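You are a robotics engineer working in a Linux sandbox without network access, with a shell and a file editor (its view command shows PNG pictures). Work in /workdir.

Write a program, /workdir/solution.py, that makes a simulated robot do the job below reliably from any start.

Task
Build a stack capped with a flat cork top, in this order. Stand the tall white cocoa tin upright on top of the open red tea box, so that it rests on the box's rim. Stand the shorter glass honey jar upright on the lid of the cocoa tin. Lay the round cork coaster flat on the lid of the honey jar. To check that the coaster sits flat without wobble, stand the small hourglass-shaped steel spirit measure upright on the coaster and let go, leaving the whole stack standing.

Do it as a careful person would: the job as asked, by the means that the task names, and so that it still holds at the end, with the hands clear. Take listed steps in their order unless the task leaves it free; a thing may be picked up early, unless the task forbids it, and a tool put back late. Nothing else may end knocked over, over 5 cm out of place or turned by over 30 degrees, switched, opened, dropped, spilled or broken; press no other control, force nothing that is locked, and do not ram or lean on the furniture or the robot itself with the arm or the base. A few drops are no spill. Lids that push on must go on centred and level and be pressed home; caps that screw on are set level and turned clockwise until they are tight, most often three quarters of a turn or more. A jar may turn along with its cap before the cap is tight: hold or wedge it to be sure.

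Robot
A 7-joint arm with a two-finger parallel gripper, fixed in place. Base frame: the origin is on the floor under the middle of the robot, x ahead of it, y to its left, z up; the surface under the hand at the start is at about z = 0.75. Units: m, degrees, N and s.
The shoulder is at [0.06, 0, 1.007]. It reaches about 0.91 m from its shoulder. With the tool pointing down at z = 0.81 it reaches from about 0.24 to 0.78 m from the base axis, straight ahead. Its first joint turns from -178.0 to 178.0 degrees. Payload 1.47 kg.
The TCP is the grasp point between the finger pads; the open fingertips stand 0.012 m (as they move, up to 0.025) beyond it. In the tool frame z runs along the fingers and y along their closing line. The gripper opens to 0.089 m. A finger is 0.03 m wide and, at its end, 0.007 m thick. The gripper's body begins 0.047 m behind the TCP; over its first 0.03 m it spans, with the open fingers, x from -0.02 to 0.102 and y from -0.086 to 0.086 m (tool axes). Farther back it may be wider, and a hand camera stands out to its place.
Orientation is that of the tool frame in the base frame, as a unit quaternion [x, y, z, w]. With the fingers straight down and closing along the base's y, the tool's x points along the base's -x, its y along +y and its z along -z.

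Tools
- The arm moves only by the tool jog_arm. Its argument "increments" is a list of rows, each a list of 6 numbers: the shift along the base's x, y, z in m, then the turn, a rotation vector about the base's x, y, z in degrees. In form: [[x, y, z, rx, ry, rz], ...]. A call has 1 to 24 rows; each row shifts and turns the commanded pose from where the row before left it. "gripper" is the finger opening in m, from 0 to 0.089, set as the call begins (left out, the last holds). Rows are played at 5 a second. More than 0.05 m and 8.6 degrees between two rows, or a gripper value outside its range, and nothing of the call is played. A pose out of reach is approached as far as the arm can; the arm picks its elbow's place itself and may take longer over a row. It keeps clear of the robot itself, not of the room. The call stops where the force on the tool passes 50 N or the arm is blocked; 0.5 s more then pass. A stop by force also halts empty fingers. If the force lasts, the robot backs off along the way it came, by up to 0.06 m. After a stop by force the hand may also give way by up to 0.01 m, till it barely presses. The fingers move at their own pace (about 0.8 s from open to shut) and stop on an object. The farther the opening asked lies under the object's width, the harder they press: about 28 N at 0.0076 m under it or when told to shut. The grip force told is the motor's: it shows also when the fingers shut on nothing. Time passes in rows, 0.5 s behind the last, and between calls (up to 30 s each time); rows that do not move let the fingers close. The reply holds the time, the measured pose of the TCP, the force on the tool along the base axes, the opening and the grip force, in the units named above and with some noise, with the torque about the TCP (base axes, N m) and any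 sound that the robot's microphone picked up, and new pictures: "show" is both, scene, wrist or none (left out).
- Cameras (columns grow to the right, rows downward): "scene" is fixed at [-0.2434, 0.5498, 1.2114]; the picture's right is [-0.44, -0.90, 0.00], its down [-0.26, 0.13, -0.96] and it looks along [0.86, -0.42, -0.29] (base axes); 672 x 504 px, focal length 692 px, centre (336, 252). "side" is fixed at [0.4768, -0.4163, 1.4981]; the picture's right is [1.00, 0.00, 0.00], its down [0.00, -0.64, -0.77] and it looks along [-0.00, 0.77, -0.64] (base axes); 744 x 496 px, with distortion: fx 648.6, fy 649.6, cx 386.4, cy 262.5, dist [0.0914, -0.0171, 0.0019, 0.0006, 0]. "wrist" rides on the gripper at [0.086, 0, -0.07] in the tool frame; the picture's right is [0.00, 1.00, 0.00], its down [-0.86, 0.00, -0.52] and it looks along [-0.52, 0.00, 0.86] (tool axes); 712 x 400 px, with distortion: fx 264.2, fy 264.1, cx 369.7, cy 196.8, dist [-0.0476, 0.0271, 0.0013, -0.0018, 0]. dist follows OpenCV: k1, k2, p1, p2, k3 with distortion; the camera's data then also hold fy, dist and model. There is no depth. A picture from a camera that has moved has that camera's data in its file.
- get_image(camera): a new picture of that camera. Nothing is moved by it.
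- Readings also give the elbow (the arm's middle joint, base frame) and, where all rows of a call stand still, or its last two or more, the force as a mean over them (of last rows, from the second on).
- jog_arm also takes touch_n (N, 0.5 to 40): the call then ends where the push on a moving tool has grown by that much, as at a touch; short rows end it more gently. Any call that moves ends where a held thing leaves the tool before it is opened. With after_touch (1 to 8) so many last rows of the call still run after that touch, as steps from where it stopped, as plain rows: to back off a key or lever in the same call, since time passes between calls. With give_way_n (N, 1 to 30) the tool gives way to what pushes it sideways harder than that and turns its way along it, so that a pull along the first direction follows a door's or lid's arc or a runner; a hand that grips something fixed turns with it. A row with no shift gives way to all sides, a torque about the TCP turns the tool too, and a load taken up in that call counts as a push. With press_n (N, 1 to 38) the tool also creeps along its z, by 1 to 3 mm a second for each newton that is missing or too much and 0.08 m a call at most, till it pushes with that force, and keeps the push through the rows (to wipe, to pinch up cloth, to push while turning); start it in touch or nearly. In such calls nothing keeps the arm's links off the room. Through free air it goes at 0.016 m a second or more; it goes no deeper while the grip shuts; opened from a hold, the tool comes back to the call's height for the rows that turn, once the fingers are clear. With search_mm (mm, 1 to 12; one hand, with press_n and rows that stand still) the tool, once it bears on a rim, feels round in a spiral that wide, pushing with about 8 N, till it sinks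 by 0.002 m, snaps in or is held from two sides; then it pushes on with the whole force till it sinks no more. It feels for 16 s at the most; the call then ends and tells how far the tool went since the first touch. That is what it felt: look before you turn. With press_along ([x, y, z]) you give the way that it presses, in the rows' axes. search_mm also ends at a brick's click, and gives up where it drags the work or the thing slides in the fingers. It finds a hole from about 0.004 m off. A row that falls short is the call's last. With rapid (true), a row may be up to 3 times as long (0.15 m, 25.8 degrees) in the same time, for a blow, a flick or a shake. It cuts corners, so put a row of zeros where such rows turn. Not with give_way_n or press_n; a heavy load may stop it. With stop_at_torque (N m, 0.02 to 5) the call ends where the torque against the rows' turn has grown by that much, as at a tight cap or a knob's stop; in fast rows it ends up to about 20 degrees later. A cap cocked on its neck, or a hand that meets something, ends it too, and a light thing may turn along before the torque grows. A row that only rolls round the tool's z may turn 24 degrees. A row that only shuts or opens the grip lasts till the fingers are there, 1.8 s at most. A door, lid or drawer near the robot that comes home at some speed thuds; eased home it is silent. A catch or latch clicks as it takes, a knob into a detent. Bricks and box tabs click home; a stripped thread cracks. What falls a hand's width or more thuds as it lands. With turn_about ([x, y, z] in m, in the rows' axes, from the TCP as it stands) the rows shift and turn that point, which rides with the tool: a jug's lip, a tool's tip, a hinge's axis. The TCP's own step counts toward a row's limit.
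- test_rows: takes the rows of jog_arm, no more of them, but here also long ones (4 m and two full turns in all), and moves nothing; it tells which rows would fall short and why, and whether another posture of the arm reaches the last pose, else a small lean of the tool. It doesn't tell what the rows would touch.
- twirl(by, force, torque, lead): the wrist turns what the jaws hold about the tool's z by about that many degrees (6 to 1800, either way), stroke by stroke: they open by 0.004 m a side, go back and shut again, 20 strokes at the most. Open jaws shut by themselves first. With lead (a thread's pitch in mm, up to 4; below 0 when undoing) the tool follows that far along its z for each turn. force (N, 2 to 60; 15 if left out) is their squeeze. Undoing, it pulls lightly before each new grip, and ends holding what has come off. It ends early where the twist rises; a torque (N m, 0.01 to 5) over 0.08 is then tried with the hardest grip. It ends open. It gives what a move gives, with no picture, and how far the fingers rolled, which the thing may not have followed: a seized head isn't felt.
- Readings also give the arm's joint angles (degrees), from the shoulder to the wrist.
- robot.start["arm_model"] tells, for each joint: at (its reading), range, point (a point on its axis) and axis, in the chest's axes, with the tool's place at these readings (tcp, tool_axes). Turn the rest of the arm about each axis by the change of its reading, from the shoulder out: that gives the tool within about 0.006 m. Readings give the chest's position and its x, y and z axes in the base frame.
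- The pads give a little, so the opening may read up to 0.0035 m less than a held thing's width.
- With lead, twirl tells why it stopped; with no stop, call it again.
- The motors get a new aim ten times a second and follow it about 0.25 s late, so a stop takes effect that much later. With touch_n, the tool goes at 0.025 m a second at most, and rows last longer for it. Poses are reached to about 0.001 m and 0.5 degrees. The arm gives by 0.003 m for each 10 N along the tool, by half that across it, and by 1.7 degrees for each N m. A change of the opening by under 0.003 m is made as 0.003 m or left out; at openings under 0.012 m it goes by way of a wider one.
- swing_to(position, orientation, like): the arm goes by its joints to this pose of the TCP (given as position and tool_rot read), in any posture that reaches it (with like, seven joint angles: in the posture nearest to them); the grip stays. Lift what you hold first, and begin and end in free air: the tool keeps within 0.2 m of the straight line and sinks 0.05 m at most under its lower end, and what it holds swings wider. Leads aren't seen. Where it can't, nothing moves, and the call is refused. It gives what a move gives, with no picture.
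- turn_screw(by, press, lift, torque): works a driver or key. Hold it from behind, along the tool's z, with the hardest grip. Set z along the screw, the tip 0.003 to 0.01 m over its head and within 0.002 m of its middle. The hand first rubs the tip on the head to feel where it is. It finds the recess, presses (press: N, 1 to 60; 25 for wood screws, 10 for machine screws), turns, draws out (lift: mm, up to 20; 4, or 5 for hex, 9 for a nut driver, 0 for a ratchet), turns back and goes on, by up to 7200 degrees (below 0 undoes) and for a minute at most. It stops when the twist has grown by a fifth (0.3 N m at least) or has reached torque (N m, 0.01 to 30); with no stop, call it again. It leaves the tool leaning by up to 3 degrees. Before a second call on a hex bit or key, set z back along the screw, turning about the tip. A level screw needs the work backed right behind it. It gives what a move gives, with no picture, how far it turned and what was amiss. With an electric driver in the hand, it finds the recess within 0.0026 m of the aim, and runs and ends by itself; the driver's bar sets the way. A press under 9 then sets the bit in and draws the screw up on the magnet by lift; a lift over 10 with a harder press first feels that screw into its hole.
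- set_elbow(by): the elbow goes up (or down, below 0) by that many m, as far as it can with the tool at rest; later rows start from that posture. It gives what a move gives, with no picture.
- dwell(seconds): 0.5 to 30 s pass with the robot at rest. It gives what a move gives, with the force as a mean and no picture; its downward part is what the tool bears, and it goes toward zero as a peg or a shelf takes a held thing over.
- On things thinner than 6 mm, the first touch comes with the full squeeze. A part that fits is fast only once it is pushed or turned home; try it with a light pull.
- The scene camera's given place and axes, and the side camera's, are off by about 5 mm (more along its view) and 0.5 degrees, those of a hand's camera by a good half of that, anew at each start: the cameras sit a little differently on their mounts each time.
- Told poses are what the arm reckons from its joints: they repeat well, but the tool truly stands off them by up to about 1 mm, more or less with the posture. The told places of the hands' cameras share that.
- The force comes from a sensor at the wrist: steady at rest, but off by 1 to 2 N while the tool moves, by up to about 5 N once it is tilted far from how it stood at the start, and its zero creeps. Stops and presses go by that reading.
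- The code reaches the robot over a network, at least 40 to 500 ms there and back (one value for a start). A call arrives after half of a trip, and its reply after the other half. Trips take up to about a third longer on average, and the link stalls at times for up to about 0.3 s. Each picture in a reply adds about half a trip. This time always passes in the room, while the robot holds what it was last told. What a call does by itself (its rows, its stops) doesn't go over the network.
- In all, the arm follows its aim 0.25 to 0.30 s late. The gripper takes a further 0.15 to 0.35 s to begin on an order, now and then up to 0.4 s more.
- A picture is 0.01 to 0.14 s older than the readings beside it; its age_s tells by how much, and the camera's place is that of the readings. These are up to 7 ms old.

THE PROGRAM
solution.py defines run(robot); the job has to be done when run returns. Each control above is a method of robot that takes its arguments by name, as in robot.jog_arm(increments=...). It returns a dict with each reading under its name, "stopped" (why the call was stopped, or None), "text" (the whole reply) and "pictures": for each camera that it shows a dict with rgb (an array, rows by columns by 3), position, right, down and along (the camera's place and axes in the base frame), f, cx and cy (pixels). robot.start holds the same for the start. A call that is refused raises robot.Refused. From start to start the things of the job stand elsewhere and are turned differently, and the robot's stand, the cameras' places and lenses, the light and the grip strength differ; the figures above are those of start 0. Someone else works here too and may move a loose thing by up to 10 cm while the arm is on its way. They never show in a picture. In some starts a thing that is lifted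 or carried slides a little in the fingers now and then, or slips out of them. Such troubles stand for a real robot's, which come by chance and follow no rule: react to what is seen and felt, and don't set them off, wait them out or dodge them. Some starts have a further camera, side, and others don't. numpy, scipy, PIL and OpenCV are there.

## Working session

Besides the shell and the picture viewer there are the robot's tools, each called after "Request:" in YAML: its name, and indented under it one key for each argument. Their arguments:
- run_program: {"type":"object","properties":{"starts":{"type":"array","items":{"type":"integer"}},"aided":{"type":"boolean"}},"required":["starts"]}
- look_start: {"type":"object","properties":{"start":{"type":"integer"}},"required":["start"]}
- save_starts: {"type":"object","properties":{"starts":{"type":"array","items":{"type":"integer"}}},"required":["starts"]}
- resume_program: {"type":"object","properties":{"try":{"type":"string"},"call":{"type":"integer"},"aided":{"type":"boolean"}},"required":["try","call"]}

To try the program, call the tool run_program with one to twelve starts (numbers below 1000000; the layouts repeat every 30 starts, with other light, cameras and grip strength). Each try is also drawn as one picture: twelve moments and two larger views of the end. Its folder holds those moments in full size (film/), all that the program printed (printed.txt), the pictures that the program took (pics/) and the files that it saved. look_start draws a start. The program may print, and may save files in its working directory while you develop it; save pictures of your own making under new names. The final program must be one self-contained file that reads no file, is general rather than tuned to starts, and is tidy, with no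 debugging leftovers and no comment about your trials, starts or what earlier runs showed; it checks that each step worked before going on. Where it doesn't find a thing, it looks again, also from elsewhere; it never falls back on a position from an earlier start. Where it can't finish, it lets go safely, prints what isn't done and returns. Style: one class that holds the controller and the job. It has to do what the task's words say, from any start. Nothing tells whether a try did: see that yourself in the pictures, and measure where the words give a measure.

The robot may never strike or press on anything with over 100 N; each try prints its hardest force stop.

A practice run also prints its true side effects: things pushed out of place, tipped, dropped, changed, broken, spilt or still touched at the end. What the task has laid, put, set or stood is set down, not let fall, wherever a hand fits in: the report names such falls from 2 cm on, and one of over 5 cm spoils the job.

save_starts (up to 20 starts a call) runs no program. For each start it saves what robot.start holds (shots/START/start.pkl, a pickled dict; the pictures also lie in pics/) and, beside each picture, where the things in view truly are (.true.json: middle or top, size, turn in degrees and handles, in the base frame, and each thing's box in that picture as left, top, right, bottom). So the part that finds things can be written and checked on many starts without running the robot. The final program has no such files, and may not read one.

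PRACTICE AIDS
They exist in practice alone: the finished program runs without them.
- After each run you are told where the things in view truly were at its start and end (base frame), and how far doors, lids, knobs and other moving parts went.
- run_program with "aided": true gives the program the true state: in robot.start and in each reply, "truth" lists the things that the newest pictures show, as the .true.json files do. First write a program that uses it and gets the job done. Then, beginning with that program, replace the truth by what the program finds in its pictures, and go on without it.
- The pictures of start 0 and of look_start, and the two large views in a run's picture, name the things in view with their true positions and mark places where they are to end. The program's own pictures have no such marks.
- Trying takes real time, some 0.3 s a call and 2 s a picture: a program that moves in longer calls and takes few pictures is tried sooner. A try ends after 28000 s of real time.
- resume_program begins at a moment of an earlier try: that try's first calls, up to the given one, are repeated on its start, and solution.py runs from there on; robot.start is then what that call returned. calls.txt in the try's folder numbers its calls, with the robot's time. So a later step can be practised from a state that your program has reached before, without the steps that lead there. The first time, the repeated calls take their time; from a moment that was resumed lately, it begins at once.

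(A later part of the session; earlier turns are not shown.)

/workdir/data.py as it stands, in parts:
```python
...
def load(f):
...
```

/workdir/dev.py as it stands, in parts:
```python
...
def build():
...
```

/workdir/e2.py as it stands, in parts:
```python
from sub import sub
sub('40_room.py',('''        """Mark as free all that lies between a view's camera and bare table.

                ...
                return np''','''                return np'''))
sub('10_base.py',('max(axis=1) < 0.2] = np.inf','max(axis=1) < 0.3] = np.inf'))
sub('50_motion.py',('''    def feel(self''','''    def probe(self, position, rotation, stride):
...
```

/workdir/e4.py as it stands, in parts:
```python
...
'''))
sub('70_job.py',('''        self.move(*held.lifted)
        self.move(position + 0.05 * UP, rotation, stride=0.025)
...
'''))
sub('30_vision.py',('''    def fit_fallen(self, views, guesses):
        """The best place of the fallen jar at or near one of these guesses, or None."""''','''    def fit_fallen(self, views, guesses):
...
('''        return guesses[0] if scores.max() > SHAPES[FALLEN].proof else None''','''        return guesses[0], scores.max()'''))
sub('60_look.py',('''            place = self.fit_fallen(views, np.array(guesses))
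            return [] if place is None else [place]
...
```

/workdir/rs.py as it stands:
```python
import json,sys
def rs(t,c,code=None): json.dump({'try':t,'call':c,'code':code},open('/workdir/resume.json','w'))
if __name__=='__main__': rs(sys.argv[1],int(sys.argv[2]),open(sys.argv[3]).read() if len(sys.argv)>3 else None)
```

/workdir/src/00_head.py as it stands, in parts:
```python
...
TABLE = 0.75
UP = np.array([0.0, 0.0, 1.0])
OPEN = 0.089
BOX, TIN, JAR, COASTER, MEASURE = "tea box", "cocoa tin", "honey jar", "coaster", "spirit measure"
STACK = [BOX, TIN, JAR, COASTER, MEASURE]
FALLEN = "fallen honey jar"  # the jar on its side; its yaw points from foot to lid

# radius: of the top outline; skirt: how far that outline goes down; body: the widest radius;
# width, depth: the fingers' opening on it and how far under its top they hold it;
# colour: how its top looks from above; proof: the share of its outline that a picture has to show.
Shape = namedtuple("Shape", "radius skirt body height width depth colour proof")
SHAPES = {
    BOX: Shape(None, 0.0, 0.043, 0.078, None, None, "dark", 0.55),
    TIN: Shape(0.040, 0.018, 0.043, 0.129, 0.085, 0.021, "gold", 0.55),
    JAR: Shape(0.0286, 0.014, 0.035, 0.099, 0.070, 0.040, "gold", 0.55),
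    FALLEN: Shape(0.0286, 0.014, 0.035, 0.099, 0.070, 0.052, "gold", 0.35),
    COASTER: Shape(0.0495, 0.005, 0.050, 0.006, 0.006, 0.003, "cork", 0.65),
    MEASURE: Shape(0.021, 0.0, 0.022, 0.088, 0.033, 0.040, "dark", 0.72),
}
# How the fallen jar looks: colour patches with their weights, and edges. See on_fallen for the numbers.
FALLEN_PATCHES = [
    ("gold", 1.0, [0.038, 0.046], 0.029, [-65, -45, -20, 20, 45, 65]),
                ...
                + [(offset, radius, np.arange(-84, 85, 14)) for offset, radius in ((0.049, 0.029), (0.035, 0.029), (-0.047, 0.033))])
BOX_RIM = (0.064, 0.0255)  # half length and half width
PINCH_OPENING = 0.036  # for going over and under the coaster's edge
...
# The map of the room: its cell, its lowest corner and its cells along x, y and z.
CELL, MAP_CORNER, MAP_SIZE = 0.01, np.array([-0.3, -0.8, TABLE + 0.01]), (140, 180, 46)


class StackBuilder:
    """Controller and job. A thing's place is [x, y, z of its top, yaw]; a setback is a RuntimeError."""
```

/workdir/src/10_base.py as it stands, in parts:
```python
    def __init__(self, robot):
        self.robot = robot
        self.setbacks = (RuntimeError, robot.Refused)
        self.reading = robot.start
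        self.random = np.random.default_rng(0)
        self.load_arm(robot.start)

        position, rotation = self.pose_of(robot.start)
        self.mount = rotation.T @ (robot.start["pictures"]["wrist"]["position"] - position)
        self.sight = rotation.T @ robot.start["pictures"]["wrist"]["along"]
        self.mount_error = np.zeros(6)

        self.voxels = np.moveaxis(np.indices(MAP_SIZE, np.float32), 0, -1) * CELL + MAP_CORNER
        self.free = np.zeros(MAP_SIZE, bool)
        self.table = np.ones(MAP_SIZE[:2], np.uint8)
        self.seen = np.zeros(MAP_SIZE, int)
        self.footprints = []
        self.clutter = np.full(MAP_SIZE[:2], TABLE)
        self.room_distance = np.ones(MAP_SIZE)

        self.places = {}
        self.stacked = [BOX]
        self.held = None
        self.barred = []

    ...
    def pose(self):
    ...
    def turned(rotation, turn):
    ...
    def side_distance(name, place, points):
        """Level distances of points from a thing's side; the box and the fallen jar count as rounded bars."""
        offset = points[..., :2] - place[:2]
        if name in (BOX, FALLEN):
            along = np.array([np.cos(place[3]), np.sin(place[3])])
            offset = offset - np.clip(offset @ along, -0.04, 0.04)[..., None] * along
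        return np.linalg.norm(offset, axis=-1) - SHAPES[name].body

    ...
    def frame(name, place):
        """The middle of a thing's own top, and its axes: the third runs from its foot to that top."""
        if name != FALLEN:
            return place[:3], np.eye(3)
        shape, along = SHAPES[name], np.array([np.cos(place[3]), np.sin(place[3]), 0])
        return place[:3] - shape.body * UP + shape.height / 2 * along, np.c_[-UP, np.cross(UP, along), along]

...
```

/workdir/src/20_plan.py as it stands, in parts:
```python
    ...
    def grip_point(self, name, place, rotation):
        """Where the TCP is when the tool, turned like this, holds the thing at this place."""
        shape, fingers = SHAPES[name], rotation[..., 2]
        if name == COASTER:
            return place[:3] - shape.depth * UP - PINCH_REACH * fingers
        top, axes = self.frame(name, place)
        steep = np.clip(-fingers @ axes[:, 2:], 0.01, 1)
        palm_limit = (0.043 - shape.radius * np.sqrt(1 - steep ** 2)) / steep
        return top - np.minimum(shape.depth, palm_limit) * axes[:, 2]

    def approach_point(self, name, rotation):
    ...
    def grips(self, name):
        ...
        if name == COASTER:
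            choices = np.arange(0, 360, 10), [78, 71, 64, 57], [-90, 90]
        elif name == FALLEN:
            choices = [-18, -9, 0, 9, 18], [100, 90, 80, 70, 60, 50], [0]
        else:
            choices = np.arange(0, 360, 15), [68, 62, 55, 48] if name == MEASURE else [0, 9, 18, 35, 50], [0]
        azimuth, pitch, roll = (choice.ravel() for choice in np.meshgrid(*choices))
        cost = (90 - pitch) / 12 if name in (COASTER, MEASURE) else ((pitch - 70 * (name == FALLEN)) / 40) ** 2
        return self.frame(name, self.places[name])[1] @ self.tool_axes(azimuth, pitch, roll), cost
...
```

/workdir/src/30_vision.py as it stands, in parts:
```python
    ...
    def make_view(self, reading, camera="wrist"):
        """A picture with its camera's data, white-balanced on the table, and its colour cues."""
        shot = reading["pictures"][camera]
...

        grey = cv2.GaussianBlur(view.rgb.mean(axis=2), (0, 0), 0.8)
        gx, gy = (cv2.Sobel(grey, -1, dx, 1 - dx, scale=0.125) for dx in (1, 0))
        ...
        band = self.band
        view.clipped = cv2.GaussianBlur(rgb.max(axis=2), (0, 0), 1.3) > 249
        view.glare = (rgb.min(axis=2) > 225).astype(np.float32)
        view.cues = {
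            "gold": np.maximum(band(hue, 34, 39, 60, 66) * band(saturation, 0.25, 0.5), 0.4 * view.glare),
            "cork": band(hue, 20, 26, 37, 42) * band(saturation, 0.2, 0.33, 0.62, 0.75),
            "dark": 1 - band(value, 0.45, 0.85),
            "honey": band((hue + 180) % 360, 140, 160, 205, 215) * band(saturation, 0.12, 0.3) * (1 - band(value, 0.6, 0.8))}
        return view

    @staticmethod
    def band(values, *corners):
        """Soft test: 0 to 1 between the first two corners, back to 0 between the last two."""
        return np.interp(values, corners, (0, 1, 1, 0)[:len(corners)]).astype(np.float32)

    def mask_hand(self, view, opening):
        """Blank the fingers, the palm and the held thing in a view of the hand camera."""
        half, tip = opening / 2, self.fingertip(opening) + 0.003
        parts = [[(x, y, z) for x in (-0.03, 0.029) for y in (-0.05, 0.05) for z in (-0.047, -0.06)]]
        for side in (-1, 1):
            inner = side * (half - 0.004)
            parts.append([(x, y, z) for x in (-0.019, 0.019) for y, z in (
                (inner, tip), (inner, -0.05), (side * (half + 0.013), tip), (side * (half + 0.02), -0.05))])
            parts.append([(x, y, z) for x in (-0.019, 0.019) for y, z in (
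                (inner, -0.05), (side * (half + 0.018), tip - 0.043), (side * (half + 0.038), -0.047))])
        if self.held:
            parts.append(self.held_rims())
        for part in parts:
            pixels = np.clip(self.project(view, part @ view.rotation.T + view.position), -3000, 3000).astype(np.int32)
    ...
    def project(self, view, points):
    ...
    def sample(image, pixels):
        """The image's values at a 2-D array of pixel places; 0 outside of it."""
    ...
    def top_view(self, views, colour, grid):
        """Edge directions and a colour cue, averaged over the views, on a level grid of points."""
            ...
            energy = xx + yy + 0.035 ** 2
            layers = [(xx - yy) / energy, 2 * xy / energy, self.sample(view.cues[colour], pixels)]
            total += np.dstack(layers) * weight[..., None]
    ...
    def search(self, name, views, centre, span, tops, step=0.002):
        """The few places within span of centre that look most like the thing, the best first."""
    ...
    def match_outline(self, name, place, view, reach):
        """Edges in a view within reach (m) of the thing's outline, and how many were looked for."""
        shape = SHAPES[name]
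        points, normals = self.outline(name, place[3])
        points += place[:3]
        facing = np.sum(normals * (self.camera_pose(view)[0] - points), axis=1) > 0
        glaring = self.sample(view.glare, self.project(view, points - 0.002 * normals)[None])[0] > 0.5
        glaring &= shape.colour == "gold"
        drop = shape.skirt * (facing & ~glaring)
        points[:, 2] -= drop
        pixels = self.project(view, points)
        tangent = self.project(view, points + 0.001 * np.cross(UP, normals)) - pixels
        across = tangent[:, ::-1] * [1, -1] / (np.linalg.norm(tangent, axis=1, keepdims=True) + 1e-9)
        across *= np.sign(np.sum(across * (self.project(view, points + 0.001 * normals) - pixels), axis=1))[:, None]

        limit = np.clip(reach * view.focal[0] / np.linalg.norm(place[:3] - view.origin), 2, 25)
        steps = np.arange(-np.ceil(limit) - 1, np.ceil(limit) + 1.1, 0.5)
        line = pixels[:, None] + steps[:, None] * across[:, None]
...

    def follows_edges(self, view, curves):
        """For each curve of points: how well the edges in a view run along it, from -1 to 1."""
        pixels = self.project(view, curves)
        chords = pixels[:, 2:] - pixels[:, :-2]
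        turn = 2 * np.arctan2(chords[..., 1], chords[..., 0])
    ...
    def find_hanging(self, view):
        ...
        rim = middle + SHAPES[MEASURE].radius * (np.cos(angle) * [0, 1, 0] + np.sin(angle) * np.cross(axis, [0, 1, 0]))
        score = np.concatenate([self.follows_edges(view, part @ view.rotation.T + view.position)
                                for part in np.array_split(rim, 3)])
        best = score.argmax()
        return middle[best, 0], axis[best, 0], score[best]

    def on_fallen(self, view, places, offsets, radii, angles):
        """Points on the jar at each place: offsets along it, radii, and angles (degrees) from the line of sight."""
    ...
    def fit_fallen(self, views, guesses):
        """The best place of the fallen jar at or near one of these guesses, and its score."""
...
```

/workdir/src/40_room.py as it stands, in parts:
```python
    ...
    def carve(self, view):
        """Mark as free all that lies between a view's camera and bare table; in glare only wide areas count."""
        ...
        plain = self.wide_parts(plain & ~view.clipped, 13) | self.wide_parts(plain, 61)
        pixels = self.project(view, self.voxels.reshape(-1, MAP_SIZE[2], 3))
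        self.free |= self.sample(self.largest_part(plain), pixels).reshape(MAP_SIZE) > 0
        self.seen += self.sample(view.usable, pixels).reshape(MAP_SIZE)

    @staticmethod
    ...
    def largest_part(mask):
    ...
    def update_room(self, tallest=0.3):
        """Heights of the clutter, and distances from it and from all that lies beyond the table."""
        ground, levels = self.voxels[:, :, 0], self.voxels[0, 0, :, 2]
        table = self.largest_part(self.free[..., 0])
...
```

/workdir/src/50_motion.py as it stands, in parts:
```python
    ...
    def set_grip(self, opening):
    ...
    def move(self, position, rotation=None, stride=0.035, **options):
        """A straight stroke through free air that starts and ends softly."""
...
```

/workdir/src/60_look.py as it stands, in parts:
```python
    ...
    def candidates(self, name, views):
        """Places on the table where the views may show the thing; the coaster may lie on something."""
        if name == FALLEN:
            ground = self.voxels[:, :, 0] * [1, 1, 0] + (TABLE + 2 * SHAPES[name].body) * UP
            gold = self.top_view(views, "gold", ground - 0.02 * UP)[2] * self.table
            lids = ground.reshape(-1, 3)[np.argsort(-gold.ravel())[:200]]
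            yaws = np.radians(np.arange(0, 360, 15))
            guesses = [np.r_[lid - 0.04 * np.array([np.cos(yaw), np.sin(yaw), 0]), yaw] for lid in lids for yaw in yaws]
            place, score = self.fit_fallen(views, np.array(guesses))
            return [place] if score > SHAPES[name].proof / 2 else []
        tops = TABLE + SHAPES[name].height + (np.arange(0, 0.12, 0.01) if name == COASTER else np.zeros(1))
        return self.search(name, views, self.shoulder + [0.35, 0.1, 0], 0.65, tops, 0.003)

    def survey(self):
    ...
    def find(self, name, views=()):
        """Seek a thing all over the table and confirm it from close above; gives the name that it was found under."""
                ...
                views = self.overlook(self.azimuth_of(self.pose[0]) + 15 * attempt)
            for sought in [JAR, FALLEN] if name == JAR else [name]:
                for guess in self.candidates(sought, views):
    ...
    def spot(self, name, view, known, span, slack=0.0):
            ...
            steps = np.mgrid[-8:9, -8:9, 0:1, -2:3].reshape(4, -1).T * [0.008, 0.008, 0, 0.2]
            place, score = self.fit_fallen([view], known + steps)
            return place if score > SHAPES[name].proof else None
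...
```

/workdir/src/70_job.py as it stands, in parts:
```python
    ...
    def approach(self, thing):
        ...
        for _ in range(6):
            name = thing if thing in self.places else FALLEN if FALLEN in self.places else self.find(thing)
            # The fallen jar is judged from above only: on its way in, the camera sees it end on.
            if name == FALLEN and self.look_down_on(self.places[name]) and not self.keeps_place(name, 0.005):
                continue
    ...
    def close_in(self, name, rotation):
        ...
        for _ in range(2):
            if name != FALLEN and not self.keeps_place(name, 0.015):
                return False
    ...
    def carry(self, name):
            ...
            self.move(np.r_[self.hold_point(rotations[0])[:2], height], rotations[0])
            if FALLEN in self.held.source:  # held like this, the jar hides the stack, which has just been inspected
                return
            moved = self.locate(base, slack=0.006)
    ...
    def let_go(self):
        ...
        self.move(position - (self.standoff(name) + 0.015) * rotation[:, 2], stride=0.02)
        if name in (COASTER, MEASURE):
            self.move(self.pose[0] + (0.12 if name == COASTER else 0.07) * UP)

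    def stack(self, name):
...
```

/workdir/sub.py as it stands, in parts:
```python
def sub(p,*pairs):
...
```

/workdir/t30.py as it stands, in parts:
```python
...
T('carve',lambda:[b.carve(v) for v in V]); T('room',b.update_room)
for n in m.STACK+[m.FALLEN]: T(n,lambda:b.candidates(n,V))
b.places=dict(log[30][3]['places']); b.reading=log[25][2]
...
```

View /workdir/view/a.jpg

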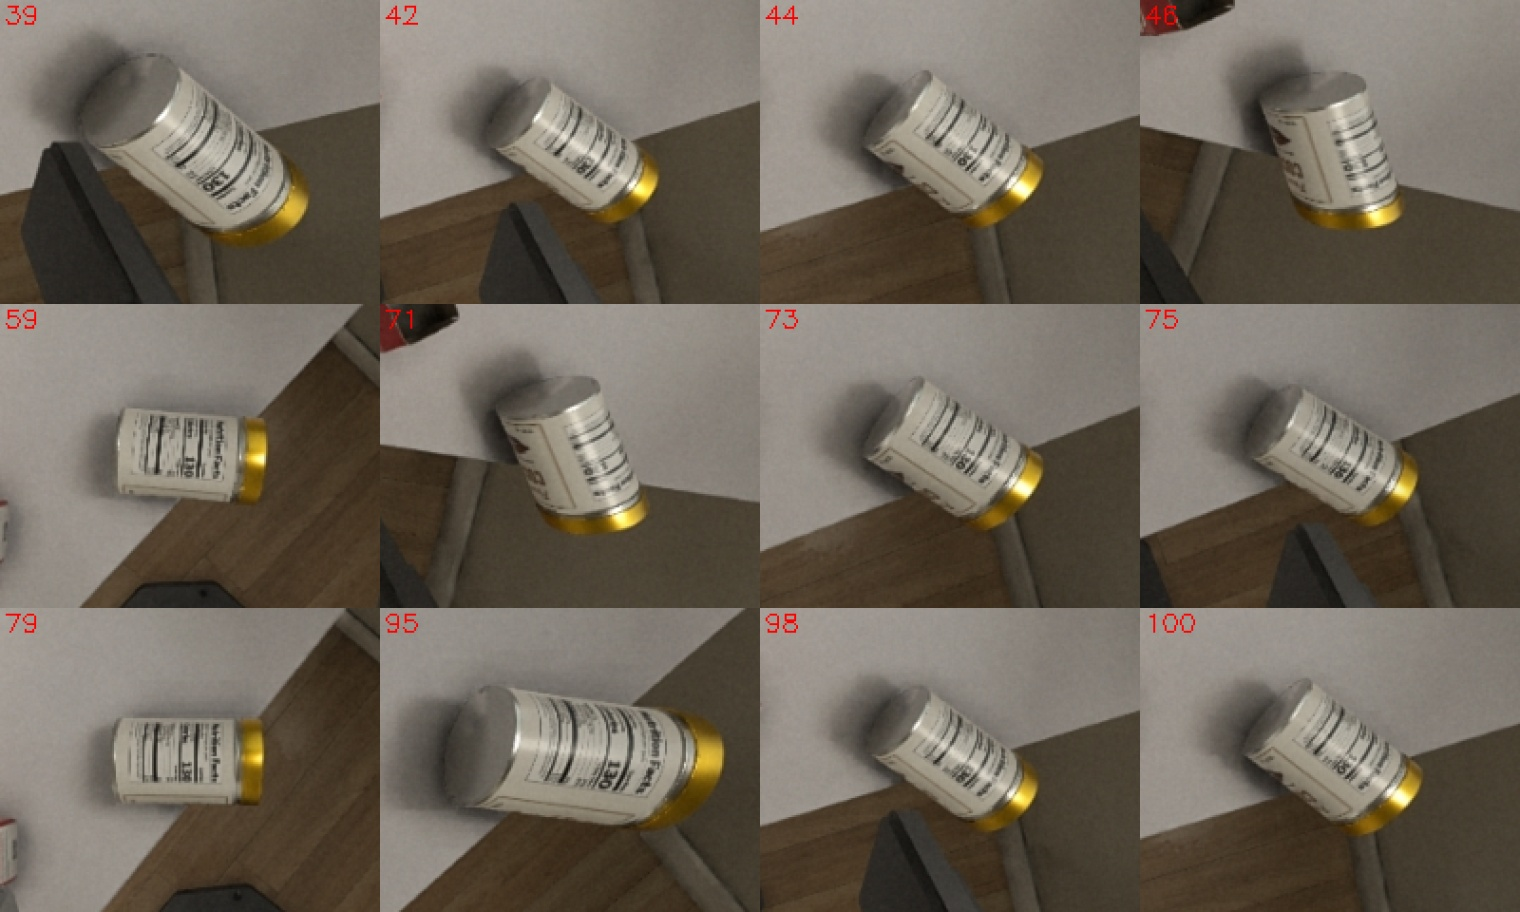

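```bash
cd /workdir && rm -rf src_ctx5a && cp -r src src_ctx5a && grep -n "FALLEN\|voxels\|\.cues\|\.glare" src/*.py | cut -c1-60 | wc -l && cat > e5.py <<'EOF'
from sub import sub
import re
s=open('src/00_head.py').read()
a=s.index('# How the fallen jar looks'); b=s.index('BOX_RIM =')
open('src/00_head.py','w').write(s[:a]+s[b:])
sub('00_head.py',('''FALLEN = "fallen honey jar"  # the jar on its side; its yaw points from foot to lid
''','''# On its side, a tin or a jar goes by another name; its yaw then points from foot to lid.
FALLEN = {TIN: "fallen cocoa tin", JAR: "fallen honey jar"}
LYING = list(FALLEN.values())
'''),('''# colour: how its top looks from above; proof: the share of its outline that a picture has to show.
''','''# colour: how it looks from above; proof: how well a picture has to match it, from 0 to 1.
'''),('''    FALLEN: Shape(0.0286, 0.014, 0.035, 0.099, 0.070, 0.052, "gold", 0.35),
''',''),('''"dark", 0.72),
''','''"dark", 0.72),
    FALLEN[TIN]: Shape(0.040, 0.018, 0.041, 0.129, 0.079, 0.065, "print", 0.35),
    FALLEN[JAR]: Shape(0.0286, 0.014, 0.035, 0.099, 0.070, 0.052, "honey", 0.35),
'''),('''(140, 180, 46)
''','''(140, 180, 46)
'''))
sub('10_base.py',('''        self.voxels = np.moveaxis(np.indices(MAP_SIZE, np.float32), 0, -1) * CELL + MAP_CORNER
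''','''        self.ground = np.moveaxis(np.indices(MAP_SIZE[:2] + (1,)), 0, -1)[:, :, 0] * CELL + MAP_CORNER
'''),('np.zeros(MAP_SIZE, int)','np.zeros(MAP_SIZE, np.uint16)'),
('''the box and the fallen jar count as rounded bars."""
        offset = points[..., :2] - place[:2]
        if name in (BOX, FALLEN):
            along = np.array([np.cos(place[3]), np.sin(place[3])])
            offset = offset - np.clip(offset @ along, -0.04, 0.04)[..., None] * along
''','''the box and lying things count as rounded bars."""
        offset = points[..., :2] - place[:2]
        if name == BOX or name in LYING:
            half = 0.04 if name == BOX else SHAPES[name].height / 2 - 0.01
            along = np.array([np.cos(place[3]), np.sin(place[3])])
            offset = offset - np.clip(offset @ along, -half, half)[..., None] * along
'''),('        if name != FALLEN:\n','        if name not in LYING:\n'))
sub('20_plan.py',('''        palm_limit = (0.043 - shape.radius * np.sqrt(1 - steep ** 2)) / steep
        return top - np.minimum(shape.depth, palm_limit) * axes[:, 2]
''','''        short = 0.006 if name == FALLEN[TIN] else 0.0  # of the axis: lying, the tin would meet the palm
        palm_limit = (0.043 + short - shape.radius * np.sqrt(1 - steep ** 2)) / steep
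        return top - np.minimum(shape.depth, palm_limit) * axes[:, 2] - short * fingers
'''),('''        if name == FALLEN:
            return np.full''','''        if name in LYING:
            return np.full'''),('''        elif name == FALLEN:
            choices = [-18, -9, 0, 9, 18], [100, 90, 80, 70, 60, 50], [0]
''','''        elif name in LYING:
            choices = [-18, -9, 0, 9, 18], [100, 90, 80] + [70, 60, 50] * (name == FALLEN[JAR]), [0]
'''),('70 * (name == FALLEN)','70 * (name in LYING)'))
s=open('src/30_vision.py').read()
a=s.index('        grey = cv2.GaussianBlur(view.rgb.mean'); b=s.index('    @staticmethod\n    def band')
s=s[:a]+'''        view.clipped = cv2.GaussianBlur(rgb.max(axis=2), (0, 0), 1.3) > 249
        self.add_cues(view, glare=rgb.min(axis=2) > 225)
        return view

    def add_cues(self, view, glare):
        """Give a view its edge directions and, for each kind of surface, how much each pixel looks like it."""
        grey = cv2.GaussianBlur(view.rgb.mean(axis=2), (0, 0), 0.8)
        gx, gy = (cv2.Sobel(grey, -1, dx, 1 - dx, scale=0.125) for dx in (1, 0))
        tensor = cv2.GaussianBlur(np.dstack([gx * gx - gy * gy, 2 * gx * gy, gx * gx + gy * gy]), (0, 0), 1.0)
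        view.edges = tensor[..., :2] / (tensor[..., 2:] + 0.025 ** 2)

        hue, saturation, value = cv2.split(cv2.cvtColor(view.rgb, cv2.COLOR_RGB2HSV))
        band = self.band
        cues = {
            "glare": glare,
            "gold": np.maximum(band(hue, 34, 39, 60, 66) * band(saturation, 0.25, 0.5), 0.4 * glare),
            "cork": band(hue, 20, 26, 37, 42) * band(saturation, 0.2, 0.33, 0.62, 0.75),
            "dark": 1 - band(value, 0.45, 0.85),
            "honey": (1 - band(hue, 25, 35, 320, 340)) * band(saturation, 0.12, 0.3) * (1 - band(value, 0.6, 0.8)),
            "print": band(np.sqrt(tensor[..., 2]), 0.01, 0.035) * (1 - band(saturation, 0.2, 0.35))}
        view.cues = {kind: np.round(255.0 * cue).astype(np.uint8) for kind, cue in cues.items()}

    def cue(self, view, kind, pixels):
        """How much a view looks like a kind of surface at these pixel places, from 0 to 1."""
        return self.sample(view.cues[kind], pixels) / np.float32(255)

'''+s[b:]
a=s.index('    def on_fallen')
s=s[:a]+'''    def on_lying(self, view, name, places, offsets, radius, angles):
        """Pixels on a lying thing at each place: at offsets along it and angles (degrees) from the line of sight."""
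        along = np.c_[np.cos(places[:, 3]), np.sin(places[:, 3]), 0 * places[:, 3]][:, None]
        middle = places[:, None, :3] - SHAPES[name].body * UP
        across = np.cross(along, view.origin - middle)
        across /= np.linalg.norm(across, axis=-1, keepdims=True)
        offset, angle = np.reshape(np.meshgrid(offsets, np.radians(angles)), (2, -1, 1))
        outward = np.cos(angle) * np.cross(across, along) + np.sin(angle) * across
        return self.project(view, middle + offset * along + radius * outward)

    def rate_lying(self, name, places, views):
        """How much the views look like the thing lying at each place: by its lid, its body and its edges."""
        shape, front, sides = SHAPES[name], [-65, -45, -20, 20, 45, 65], [-90, 90]
        half, lid, body = shape.height / 2, shape.radius, shape.width / 2 - 0.0015
        on_lid, on_body = half - shape.skirt * np.array([0.8, 0.25]), np.linspace(0.012 - half, half - 0.025, 5)
        patches = [(0, "gold", 1.0, on_lid, lid, front), (0, "gold", -0.5, half - 1.5 * shape.skirt, lid, front),
                   (0, "gold", -0.5, on_lid, lid + 0.007, sides),
                   (1, shape.colour, 1.0, on_body, body - 0.002, [-60, -25, 25, 60]),
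                   (1, shape.colour, -1.0, on_body[:-1], body + 0.008, sides)]
        edges = [(np.linspace(0.005 - half, half - 0.037, 10), body, side) for side in sides]
        edges += [(*rim, np.arange(-84, 85, 14)) for rim in ((half, lid), (half - shape.skirt, lid), (0.002 - half, body))]

        total, weights = np.zeros((3, len(places))), 0.5
        for view in views:
            shown = self.sample(view.usable, self.on_lying(view, name, places, [0.01 - half, 0, half], lid, [-80, 80]))
            weight = shown.min(axis=1) / np.sum((places[:, :3] - view.origin) ** 2, axis=1)
            if not weight.any():
                continue
            for part, kind, share, *patch in patches:
                total[part] += weight * share * self.cue(view, kind, self.on_lying(view, name, places, *patch)).mean(axis=1)
            for edge in edges:
                total[2] += weight * self.follows_edges(view, self.on_lying(view, name, places, *edge)) / len(edges)
            weights = weights + weight
        return np.cbrt(np.prod(np.maximum(total / weights, 0), axis=0))

    def fit_lying(self, name, views, guesses):
        """The best place of a lying thing at or near one of these guesses, and its score."""
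        steps = np.mgrid[-3:4, -3:4, 0:1, -3:4].reshape(4, -1).T * [0.004, 0.004, 0, 0.1]
        for scale in (1, 0.4, 0.15, 0):
            scores = self.rate_lying(name, guesses, views)
            guesses = guesses[scores.argmax()] + scale * steps
        print("FALLEN", name, guesses[0].round(4), scores.max().round(2))  # DEBUG
        return guesses[0], scores.max()
'''
open('src/30_vision.py','w').write(s)
sub('30_vision.py',('self.sample(view.cues[colour], pixels)]','self.cue(view, colour, pixels)]'),
('self.sample(view.glare, self.project','self.cue(view, "glare", self.project'),
('''    def follows_edges(self, view, curves):
        """For each curve of points: how well the edges in a view run along it, from -1 to 1."""
        pixels = self.project(view, curves)
''','''    def follows_edges(self, view, pixels):
        """For each curve of pixel places: how well the edges in a view run along it, from -1 to 1."""
'''),('''        score = np.concatenate([self.follows_edges(view, part @ view.rotation.T + view.position)
                                for part in np.array_split(rim, 3)])
''','''        score = np.concatenate([self.follows_edges(view, self.project(view, part @ view.rotation.T + view.position))
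                                for part in np.array_split(rim, 12)])
'''),('''and its colour cues."""''','''and its cues."""'''))
sub('40_room.py',('''        pixels = self.project(view, self.voxels.reshape(-1, MAP_SIZE[2], 3))
        self.free |= self.sample(self.largest_part(plain), pixels).reshape(MAP_SIZE) > 0
        self.seen += self.sample(view.usable, pixels).reshape(MAP_SIZE)
''','''        bare = self.largest_part(plain)
        for level in range(MAP_SIZE[2]):
            pixels = self.project(view, self.ground + level * CELL * UP)
            self.free[..., level] |= self.sample(bare, pixels) > 0
            self.seen[..., level] += self.sample(view.usable, pixels)
'''),('ground, levels = self.voxels[:, :, 0], self.voxels[0, 0, :, 2]','ground, levels = self.ground, MAP_CORNER[2] + CELL * np.arange(MAP_SIZE[2])'))
sub('60_look.py',('''        if name == FALLEN:
            ground = self.voxels[:, :, 0] * [1, 1, 0] + (TABLE + 2 * SHAPES[name].body) * UP
            gold = self.top_view(views, "gold", ground - 0.02 * UP)[2] * self.table
            lids = ground.reshape(-1, 3)[np.argsort(-gold.ravel())[:200]]
            yaws = np.radians(np.arange(0, 360, 15))
            guesses = [np.r_[lid - 0.04 * np.array([np.cos(yaw), np.sin(yaw), 0]), yaw] for lid in lids for yaw in yaws]
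            place, score = self.fit_fallen(views, np.array(guesses))
            return [place] if score > SHAPES[name].proof / 2 else []
        tops = TABLE + SHAPES[name].height + (np.arange(0, 0.12, 0.01) if name == COASTER else np.zeros(1))
        return self.search(name, views, self.shoulder + [0.35, 0.1, 0], 0.65, tops, 0.003)
''','''        shape = SHAPES[name]
        if name not in LYING:
            tops = TABLE + shape.height + (np.arange(0, 0.12, 0.01) if name == COASTER else np.zeros(1))
            return self.search(name, views, self.shoulder + [0.35, 0.1, 0], 0.65, tops, 0.003)

        grid = self.ground * [1, 1, 0] + (TABLE + 2 * shape.body) * UP
        gold = self.top_view(views, "gold", grid - 0.02 * UP)[2] * ndimage.maximum_filter(self.table, 11)
        for other, place in self.places.items():
            gold *= self.side_distance(other, place, grid) > 0
        lids, arm = grid.reshape(-1, 3)[np.argsort(-gold.ravel())[:200]], (shape.height - shape.skirt) / 2
        guesses = [np.r_[lid - arm * np.array([np.cos(yaw), np.sin(yaw), 0]), yaw]
                   for lid in lids for yaw in np.radians(np.arange(0, 360, 15))]
        place, score = self.fit_lying(name, views, np.array(guesses))
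        return [place] if score > shape.proof / 2 else []
'''),('[JAR, FALLEN] if name == JAR else [name]','[name, FALLEN[name]] if name in FALLEN else [name]'),
('''        if name == FALLEN:
            steps''','''        if name in LYING:
            steps'''),('self.fit_fallen([view], known','self.fit_lying(name, [view], known'))
sub('70_job.py',('''            name = thing if thing in self.places else FALLEN if FALLEN in self.places else self.find(thing)
            # The fallen jar is judged from above only: on its way in, the camera sees it end on.
            if name == FALLEN and''','''            name = next((name for name in (thing, FALLEN.get(thing)) if name in self.places), None) or self.find(thing)
            # A lying thing is judged from above only: on its way in, the camera sees it end on.
            if name in LYING and'''),('if name != FALLEN and not','if name not in LYING and not'),
('''            if FALLEN in self.held.source:  # held like this, the jar hides the stack, which has just been inspected
''','''            if name not in self.held.source:  # held by its side, it hides the stack, which has just been inspected
'''),('''        if name in (COASTER, MEASURE):
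            self.move(self.pose[0] + (0.12 if name == COASTER else 0.07) * UP)
''','''        if rotation[2, 2] > -0.6:
            self.move(self.pose[0] + (0.07 if name == MEASURE else 0.12) * UP)
'''))
EOF
python3 e5.py && grep -n "FALLEN" src/*.py | cut -c1-150; sed -i 's/\[m.FALLEN\]/m.LYING/; s/^for n in m.STACK\[1:\].*//' t30.py; python3 t30.py
```

```text
31
src/00_head.py:19:FALLEN = {TIN: "fallen cocoa tin", JAR: "fallen honey jar"}
src/00_head.py:20:LYING = list(FALLEN.values())
src/00_head.py:32:    FALLEN[TIN]: Shape(0.040, 0.018, 0.041, 0.129, 0.079, 0.065, "print", 0.35),
src/00_head.py:33:    FALLEN[JAR]: Shape(0.0286, 0.014, 0.035, 0.099, 0.070, 0.052, "honey", 0.35),
src/20_plan.py:10:        short = 0.006 if name == FALLEN[TIN] else 0.0  # of the axis: lying, the tin would meet the palm
src/20_plan.py:90:            choices = [-18, -9, 0, 9, 18], [100, 90, 80] + [70, 60, 50] * (name == FALLEN[JAR]), [0]
src/30_vision.py:300:        print("FALLEN", name, guesses[0].round(4), scores.max().round(2))  # DEBUG
src/60_look.py:65:            for sought in [name, FALLEN[name]] if name in FALLEN else [name]:
src/70_job.py:7:            name = next((name for name in (thing, FALLEN.get(thing)) if name in self.places), None) or self.find(thing)
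import 90
log 120
init 131
views peak +119 MB kept +95 MB rss 255 0.7s
12
carve peak +14 MB kept +0 MB rss 259 1.5s
room peak +60 MB kept +9 MB rss 317 0.1s
tea box peak +67 MB kept +0 MB rss 317 0.8s
cocoa tin peak +67 MB kept +0 MB rss 317 0.4s
honey jar peak +67 MB kept +0 MB rss 317 0.4s
coaster peak +73 MB kept +0 MB rss 325 4.7s
spirit measure peak +67 MB kept +0 MB rss 325 0.4s
fallen cocoa tin peak +17 MB kept +0 MB rss 325 1.1s
fallen honey jar peak +17 MB kept +0 MB rss 325 1.1s
hang peak +71 MB kept +2 MB rss 351 0.2s
```

```bash
cd /workdir && cat > t32.py <<'EOF'
import sys,pickle,numpy as np,dev,types,io,contextlib
np.set_printoptions(suppress=True,precision=3,linewidth=170)
m=dev.build()
def test(run,thing,mid,lid):
    st,log,_=pickle.load(open(f'runs/{run}/log.pkl','rb')); name=m.FALLEN[thing]
    b=m.StackBuilder(types.SimpleNamespace(start=st,Refused=KeyError)); b.mount_error=log[-1][3]['mount_error']
    c=next(n for n,l in enumerate(log) if l[3]['held'] and l[3]['held'].name==thing and (n+1==len(log) or not log[n+1][3]['held']))
    V=[];C=[]
    for n,(k,a,r,s) in enumerate(log[:c+60]):
        if 'wrist' not in r['pictures'] or s['held']: continue
        over=abs(r['position'][2]-1.15)<.003
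        if n<c and not over: continue
        v=b.make_view(r)
        if over: b.carve(v)
        if n>c: (V if over and len(V)<12 else C).append(v)
    b.places=dict(log[c+3][3]['places']); b.update_room()
    yaw=np.arctan2(lid[1]-mid[1],lid[0]-mid[0]); true=np.r_[mid,.75+2*m.SHAPES[name].body,yaw]
    print(run,'true',true); b.candidates(name,V)
    out=[]
    for v in V+C:
        steps=np.mgrid[-8:9,-8:9,0:1,-2:3].reshape(4,-1).T*[.008,.008,0,.2]
        with contextlib.redirect_stdout(io.StringIO()): p,s=b.fit_lying(name,[v],true+steps+[.003,-.003,0,.07])
        if s>0: out.append('%.2f(%d %d %d°)'%(s,*((p-true)[:2]*1000),np.degrees(p[3]-yaw)))
    print('  ',' '.join(out))
if __name__=='__main__':
    test('034_start70',m.TIN,[.558,-.026],[.551,-.083])
    test('030_start55',m.JAR,[.838,.265],[.876,.29])
    test('030_start45',m.JAR,[.583,.357],[.545,.382])
EOF
python3 t32.py; cat > drop.py <<'EOF'
def hook(b):
    mv=b.move; done=[]; what=open('/workdir/drop.on').read().strip() or JAR
    def move(p,R=None,*x,**o):
        if b.held and b.held.name==what and not done:
            done.append(1); rng=np.random.default_rng(int(abs(p[0])*1e5)); a=rng.uniform(0,6.28)
            p0,R0=b.pose; mv(p0+.09*UP,b.turned(R0,np.radians(rng.uniform(12,20))*np.array([np.cos(a),np.sin(a),0])))
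            b.robot.jog_arm(increments=[[0]*6]*3,gripper=OPEN); b.set_grip(0.0)
        mv(p,R,*x,**o)
    b.move=move
hook(b)
EOF
python3 dev.py; python3 rs.py 034_start70 36; cp runs/034_start70/log.pkl /tmp/l70.pkl
```

```text
034_start70 true [ 0.558 -0.026  0.832 -1.693]
FALLEN fallen cocoa tin [ 0.559 -0.027  0.832  4.606] 0.54
   0.52(4 3 -2°) 0.51(1 1 0°) 0.49(-1 3 0°) 0.13(51 -4 -18°) 0.59(2 -3 -1°) 0.50(0 -2 -4°) 0.28(7 7 10°) 0.36(11 4 -8°) 0.50(-1 4 -1°) 0.53(1 1 1°) 0.56(3 1 1°) 0.56(4 -2 -2°) 0.54(3 -3 -2°) 0.07(9 61 -13°) 0.63(0 1 0°)
030_start55 true [0.838 0.265 0.82  0.582]
FALLEN fallen honey jar [0.835 0.266 0.82  0.609] 0.35
   0.35(-3 2 1°) 0.33(-2 -1 0°) 0.23(-34 -23 22°) 0.30(2 1 -6°) 0.35(-2 0 2°) 0.23(-8 9 29°) 0.39(2 3 1°) 0.38(1 3 0°) 0.38(0 3 2°) 0.23(-10 10 30°) 0.39(0 4 2°) 0.23(-11 12 33°) 0.40(0 4 1°) 0.23(-10 10 31°)
030_start45 true [0.583 0.357 0.82  2.56 ]
FALLEN fallen honey jar [0.582 0.364 0.82  2.578] 0.28
   0.31(-4 -3 -10°) 0.35(0 5 -2°) 0.28(-2 3 0°) 0.37(0 7 4°) 0.07(75 19 -15°) 0.25(-5 2 -8°) 0.16(32 -17 -2°) 0.06(67 -25 -12°) 0.06(62 33 -17°) 0.36(0 8 4°) 0.27(-11 -18 -9°) 0.38(-2 9 3°) 0.39(-2 5 -2°) 0.41(-1 6 0°) 0.24(-2 1 -4°) 0.09(-26 -34 -8°) 0.27(0 6 -4°) 0.30(-3 -1 -11°) 0.19(32 -13 -43°) 0.14(35 -12 -20°) 0.27(-5 8 -1°) 0.28(-7 11 2°) 0.08(4 54 -11°) 0.39(-3 9 3°)
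```

```bash
cd /workdir && ls && cat resume.json | head -c 600; echo; wc -l src/*.py; cat dev.py
```

```text
__pycache__
c0.py
c1.py
c2.py
caps.py
data.py
dev.py
drop.py
e1.py
e2.py
e3.py
e4.py
e5.py
exlib.py
fv.py
kin.py
layouts.py
maps.py
mm.py
mont.py
ov.py
pics
plotlay.py
pv.py
remap.py
resume.json
rs.py
runs
shots
show.sh
solution.py
src
src_ctx3
src_ctx5a
st.py
start0
sub.py
summ.py
summ.txt
t1.py
t10.py
t11.py
t12.py
t13.py
t14.py
t15.py
t16.py
t17.py
t18.py
t19.py
t2.py
t20.py
t21.py
t22.py
t23.py
t24.py
t25.py
t26.py
t27.py
t28.py
t29.py
t3.py
t30.py
t31.py
t32.py
t4.py
t5.py
t6.py
t7.py
t8.py
t9.py
tr.sh
view
x1.py
xmon.py
{"try": "034_start70", "call": 36, "code": null}
   68 src/00_head.py
  194 src/10_base.py
  135 src/20_plan.py
  301 src/30_vision.py
   48 src/40_room.py
  108 src/50_motion.py
  136 src/60_look.py
  230 src/70_job.py
 1220 total
import glob,numpy as np,types,sys
def source(debug=True):
    s=''.join(open(f).read() for f in sorted(glob.glob('/workdir/src/*.py')))
    if not debug: s=''.join(l for l in s.splitlines(True) if '# DEBUG' not in l)
    return s
def build():
    m=types.ModuleType('sol'); exec(compile(source(),'sol','exec'),m.__dict__); return m
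WRAP='''

_run=run
def run(robot):
    import pickle,traceback
    np.set_printoptions(suppress=True,linewidth=170)
    log=[]; box={}
    class Spy:
        start=robot.start; Refused=robot.Refused
        def __getattr__(s,k):
            f=getattr(robot,k)
            def g(**a):
                r=f(**a); b=box['b']
                log.append((k,a,r,dict(held=b.held,places=dict(b.places),mount_error=b.mount_error.copy(),stacked=list(b.stacked))))
                extra={x:y for x,y in a.items() if x in('gripper','touch_n','show')}
                print('  #%d'%len(log),k[:5],len(a.get('increments',[])),extra,'t',r['time'],r['position'],np.round(r['joint angles']).astype(int),'F',r['wrist_force'],'T',r['ft_torque'],'o',r['opening'],r['stopped'] or '',[l for l in r['text'].splitlines() if 'sound' in l or 'heard' in l] or '')
                return r
            return g
    import os,json
    if 'arm_model' not in robot.start or robot.start['time']>0:
        cfg=json.load(open('/workdir/resume.json')); st,old,_=pickle.load(open('/workdir/runs/%s/log.pkl'%cfg['try'],'rb'))
        Spy.start=st; box['b']=b=StackBuilder(Spy()); log+=old[:cfg['call']]
        b.mount_error=log[-1][3]['mount_error']
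        for k,a,r,s in log:
            b.held=s['held']
            b.footprints+=[(n,p) for n,p in s['places'].items() if not any(p is q for _,q in b.footprints)]
            if 'wrist' in r['pictures'] and abs(r['position'][2]-1.15)<.003 and not b.held: b.carve(b.make_view(r))
        b.places=dict(s['places']); b.stacked=list(s['stacked']); b.reading=robot.start; b.update_room()
        if cfg.get('code'): exec(cfg['code'],globals(),dict(b=b))
    else: box['b']=b=StackBuilder(Spy())
    if 'truth' in robot.start: exec(open('/workdir/xmon.py').read(),globals(),dict(b=b))
    if os.path.exists('/workdir/drop.on'): exec(open('/workdir/drop.py').read(),globals(),dict(b=b))
    import contextlib
    with open('dbg.txt','w') as f, contextlib.redirect_stdout(f):
        try: b.build()
        except Exception: print('CRASH',traceback.format_exc())
    print(' '.join(l.strip()[:90] for l in open('dbg.txt') if l.startswith(('MOVED','BARRED','NOPLAN','Setback','CRASH','Not done'))))
    pickle.dump((Spy.start,log,b.clutter),open('log.pkl','wb'))
'''
if __name__=='__main__':
    final='final' in sys.argv
    open('/workdir/solution.py','w').write(source(False) if final else source()+WRAP)
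```

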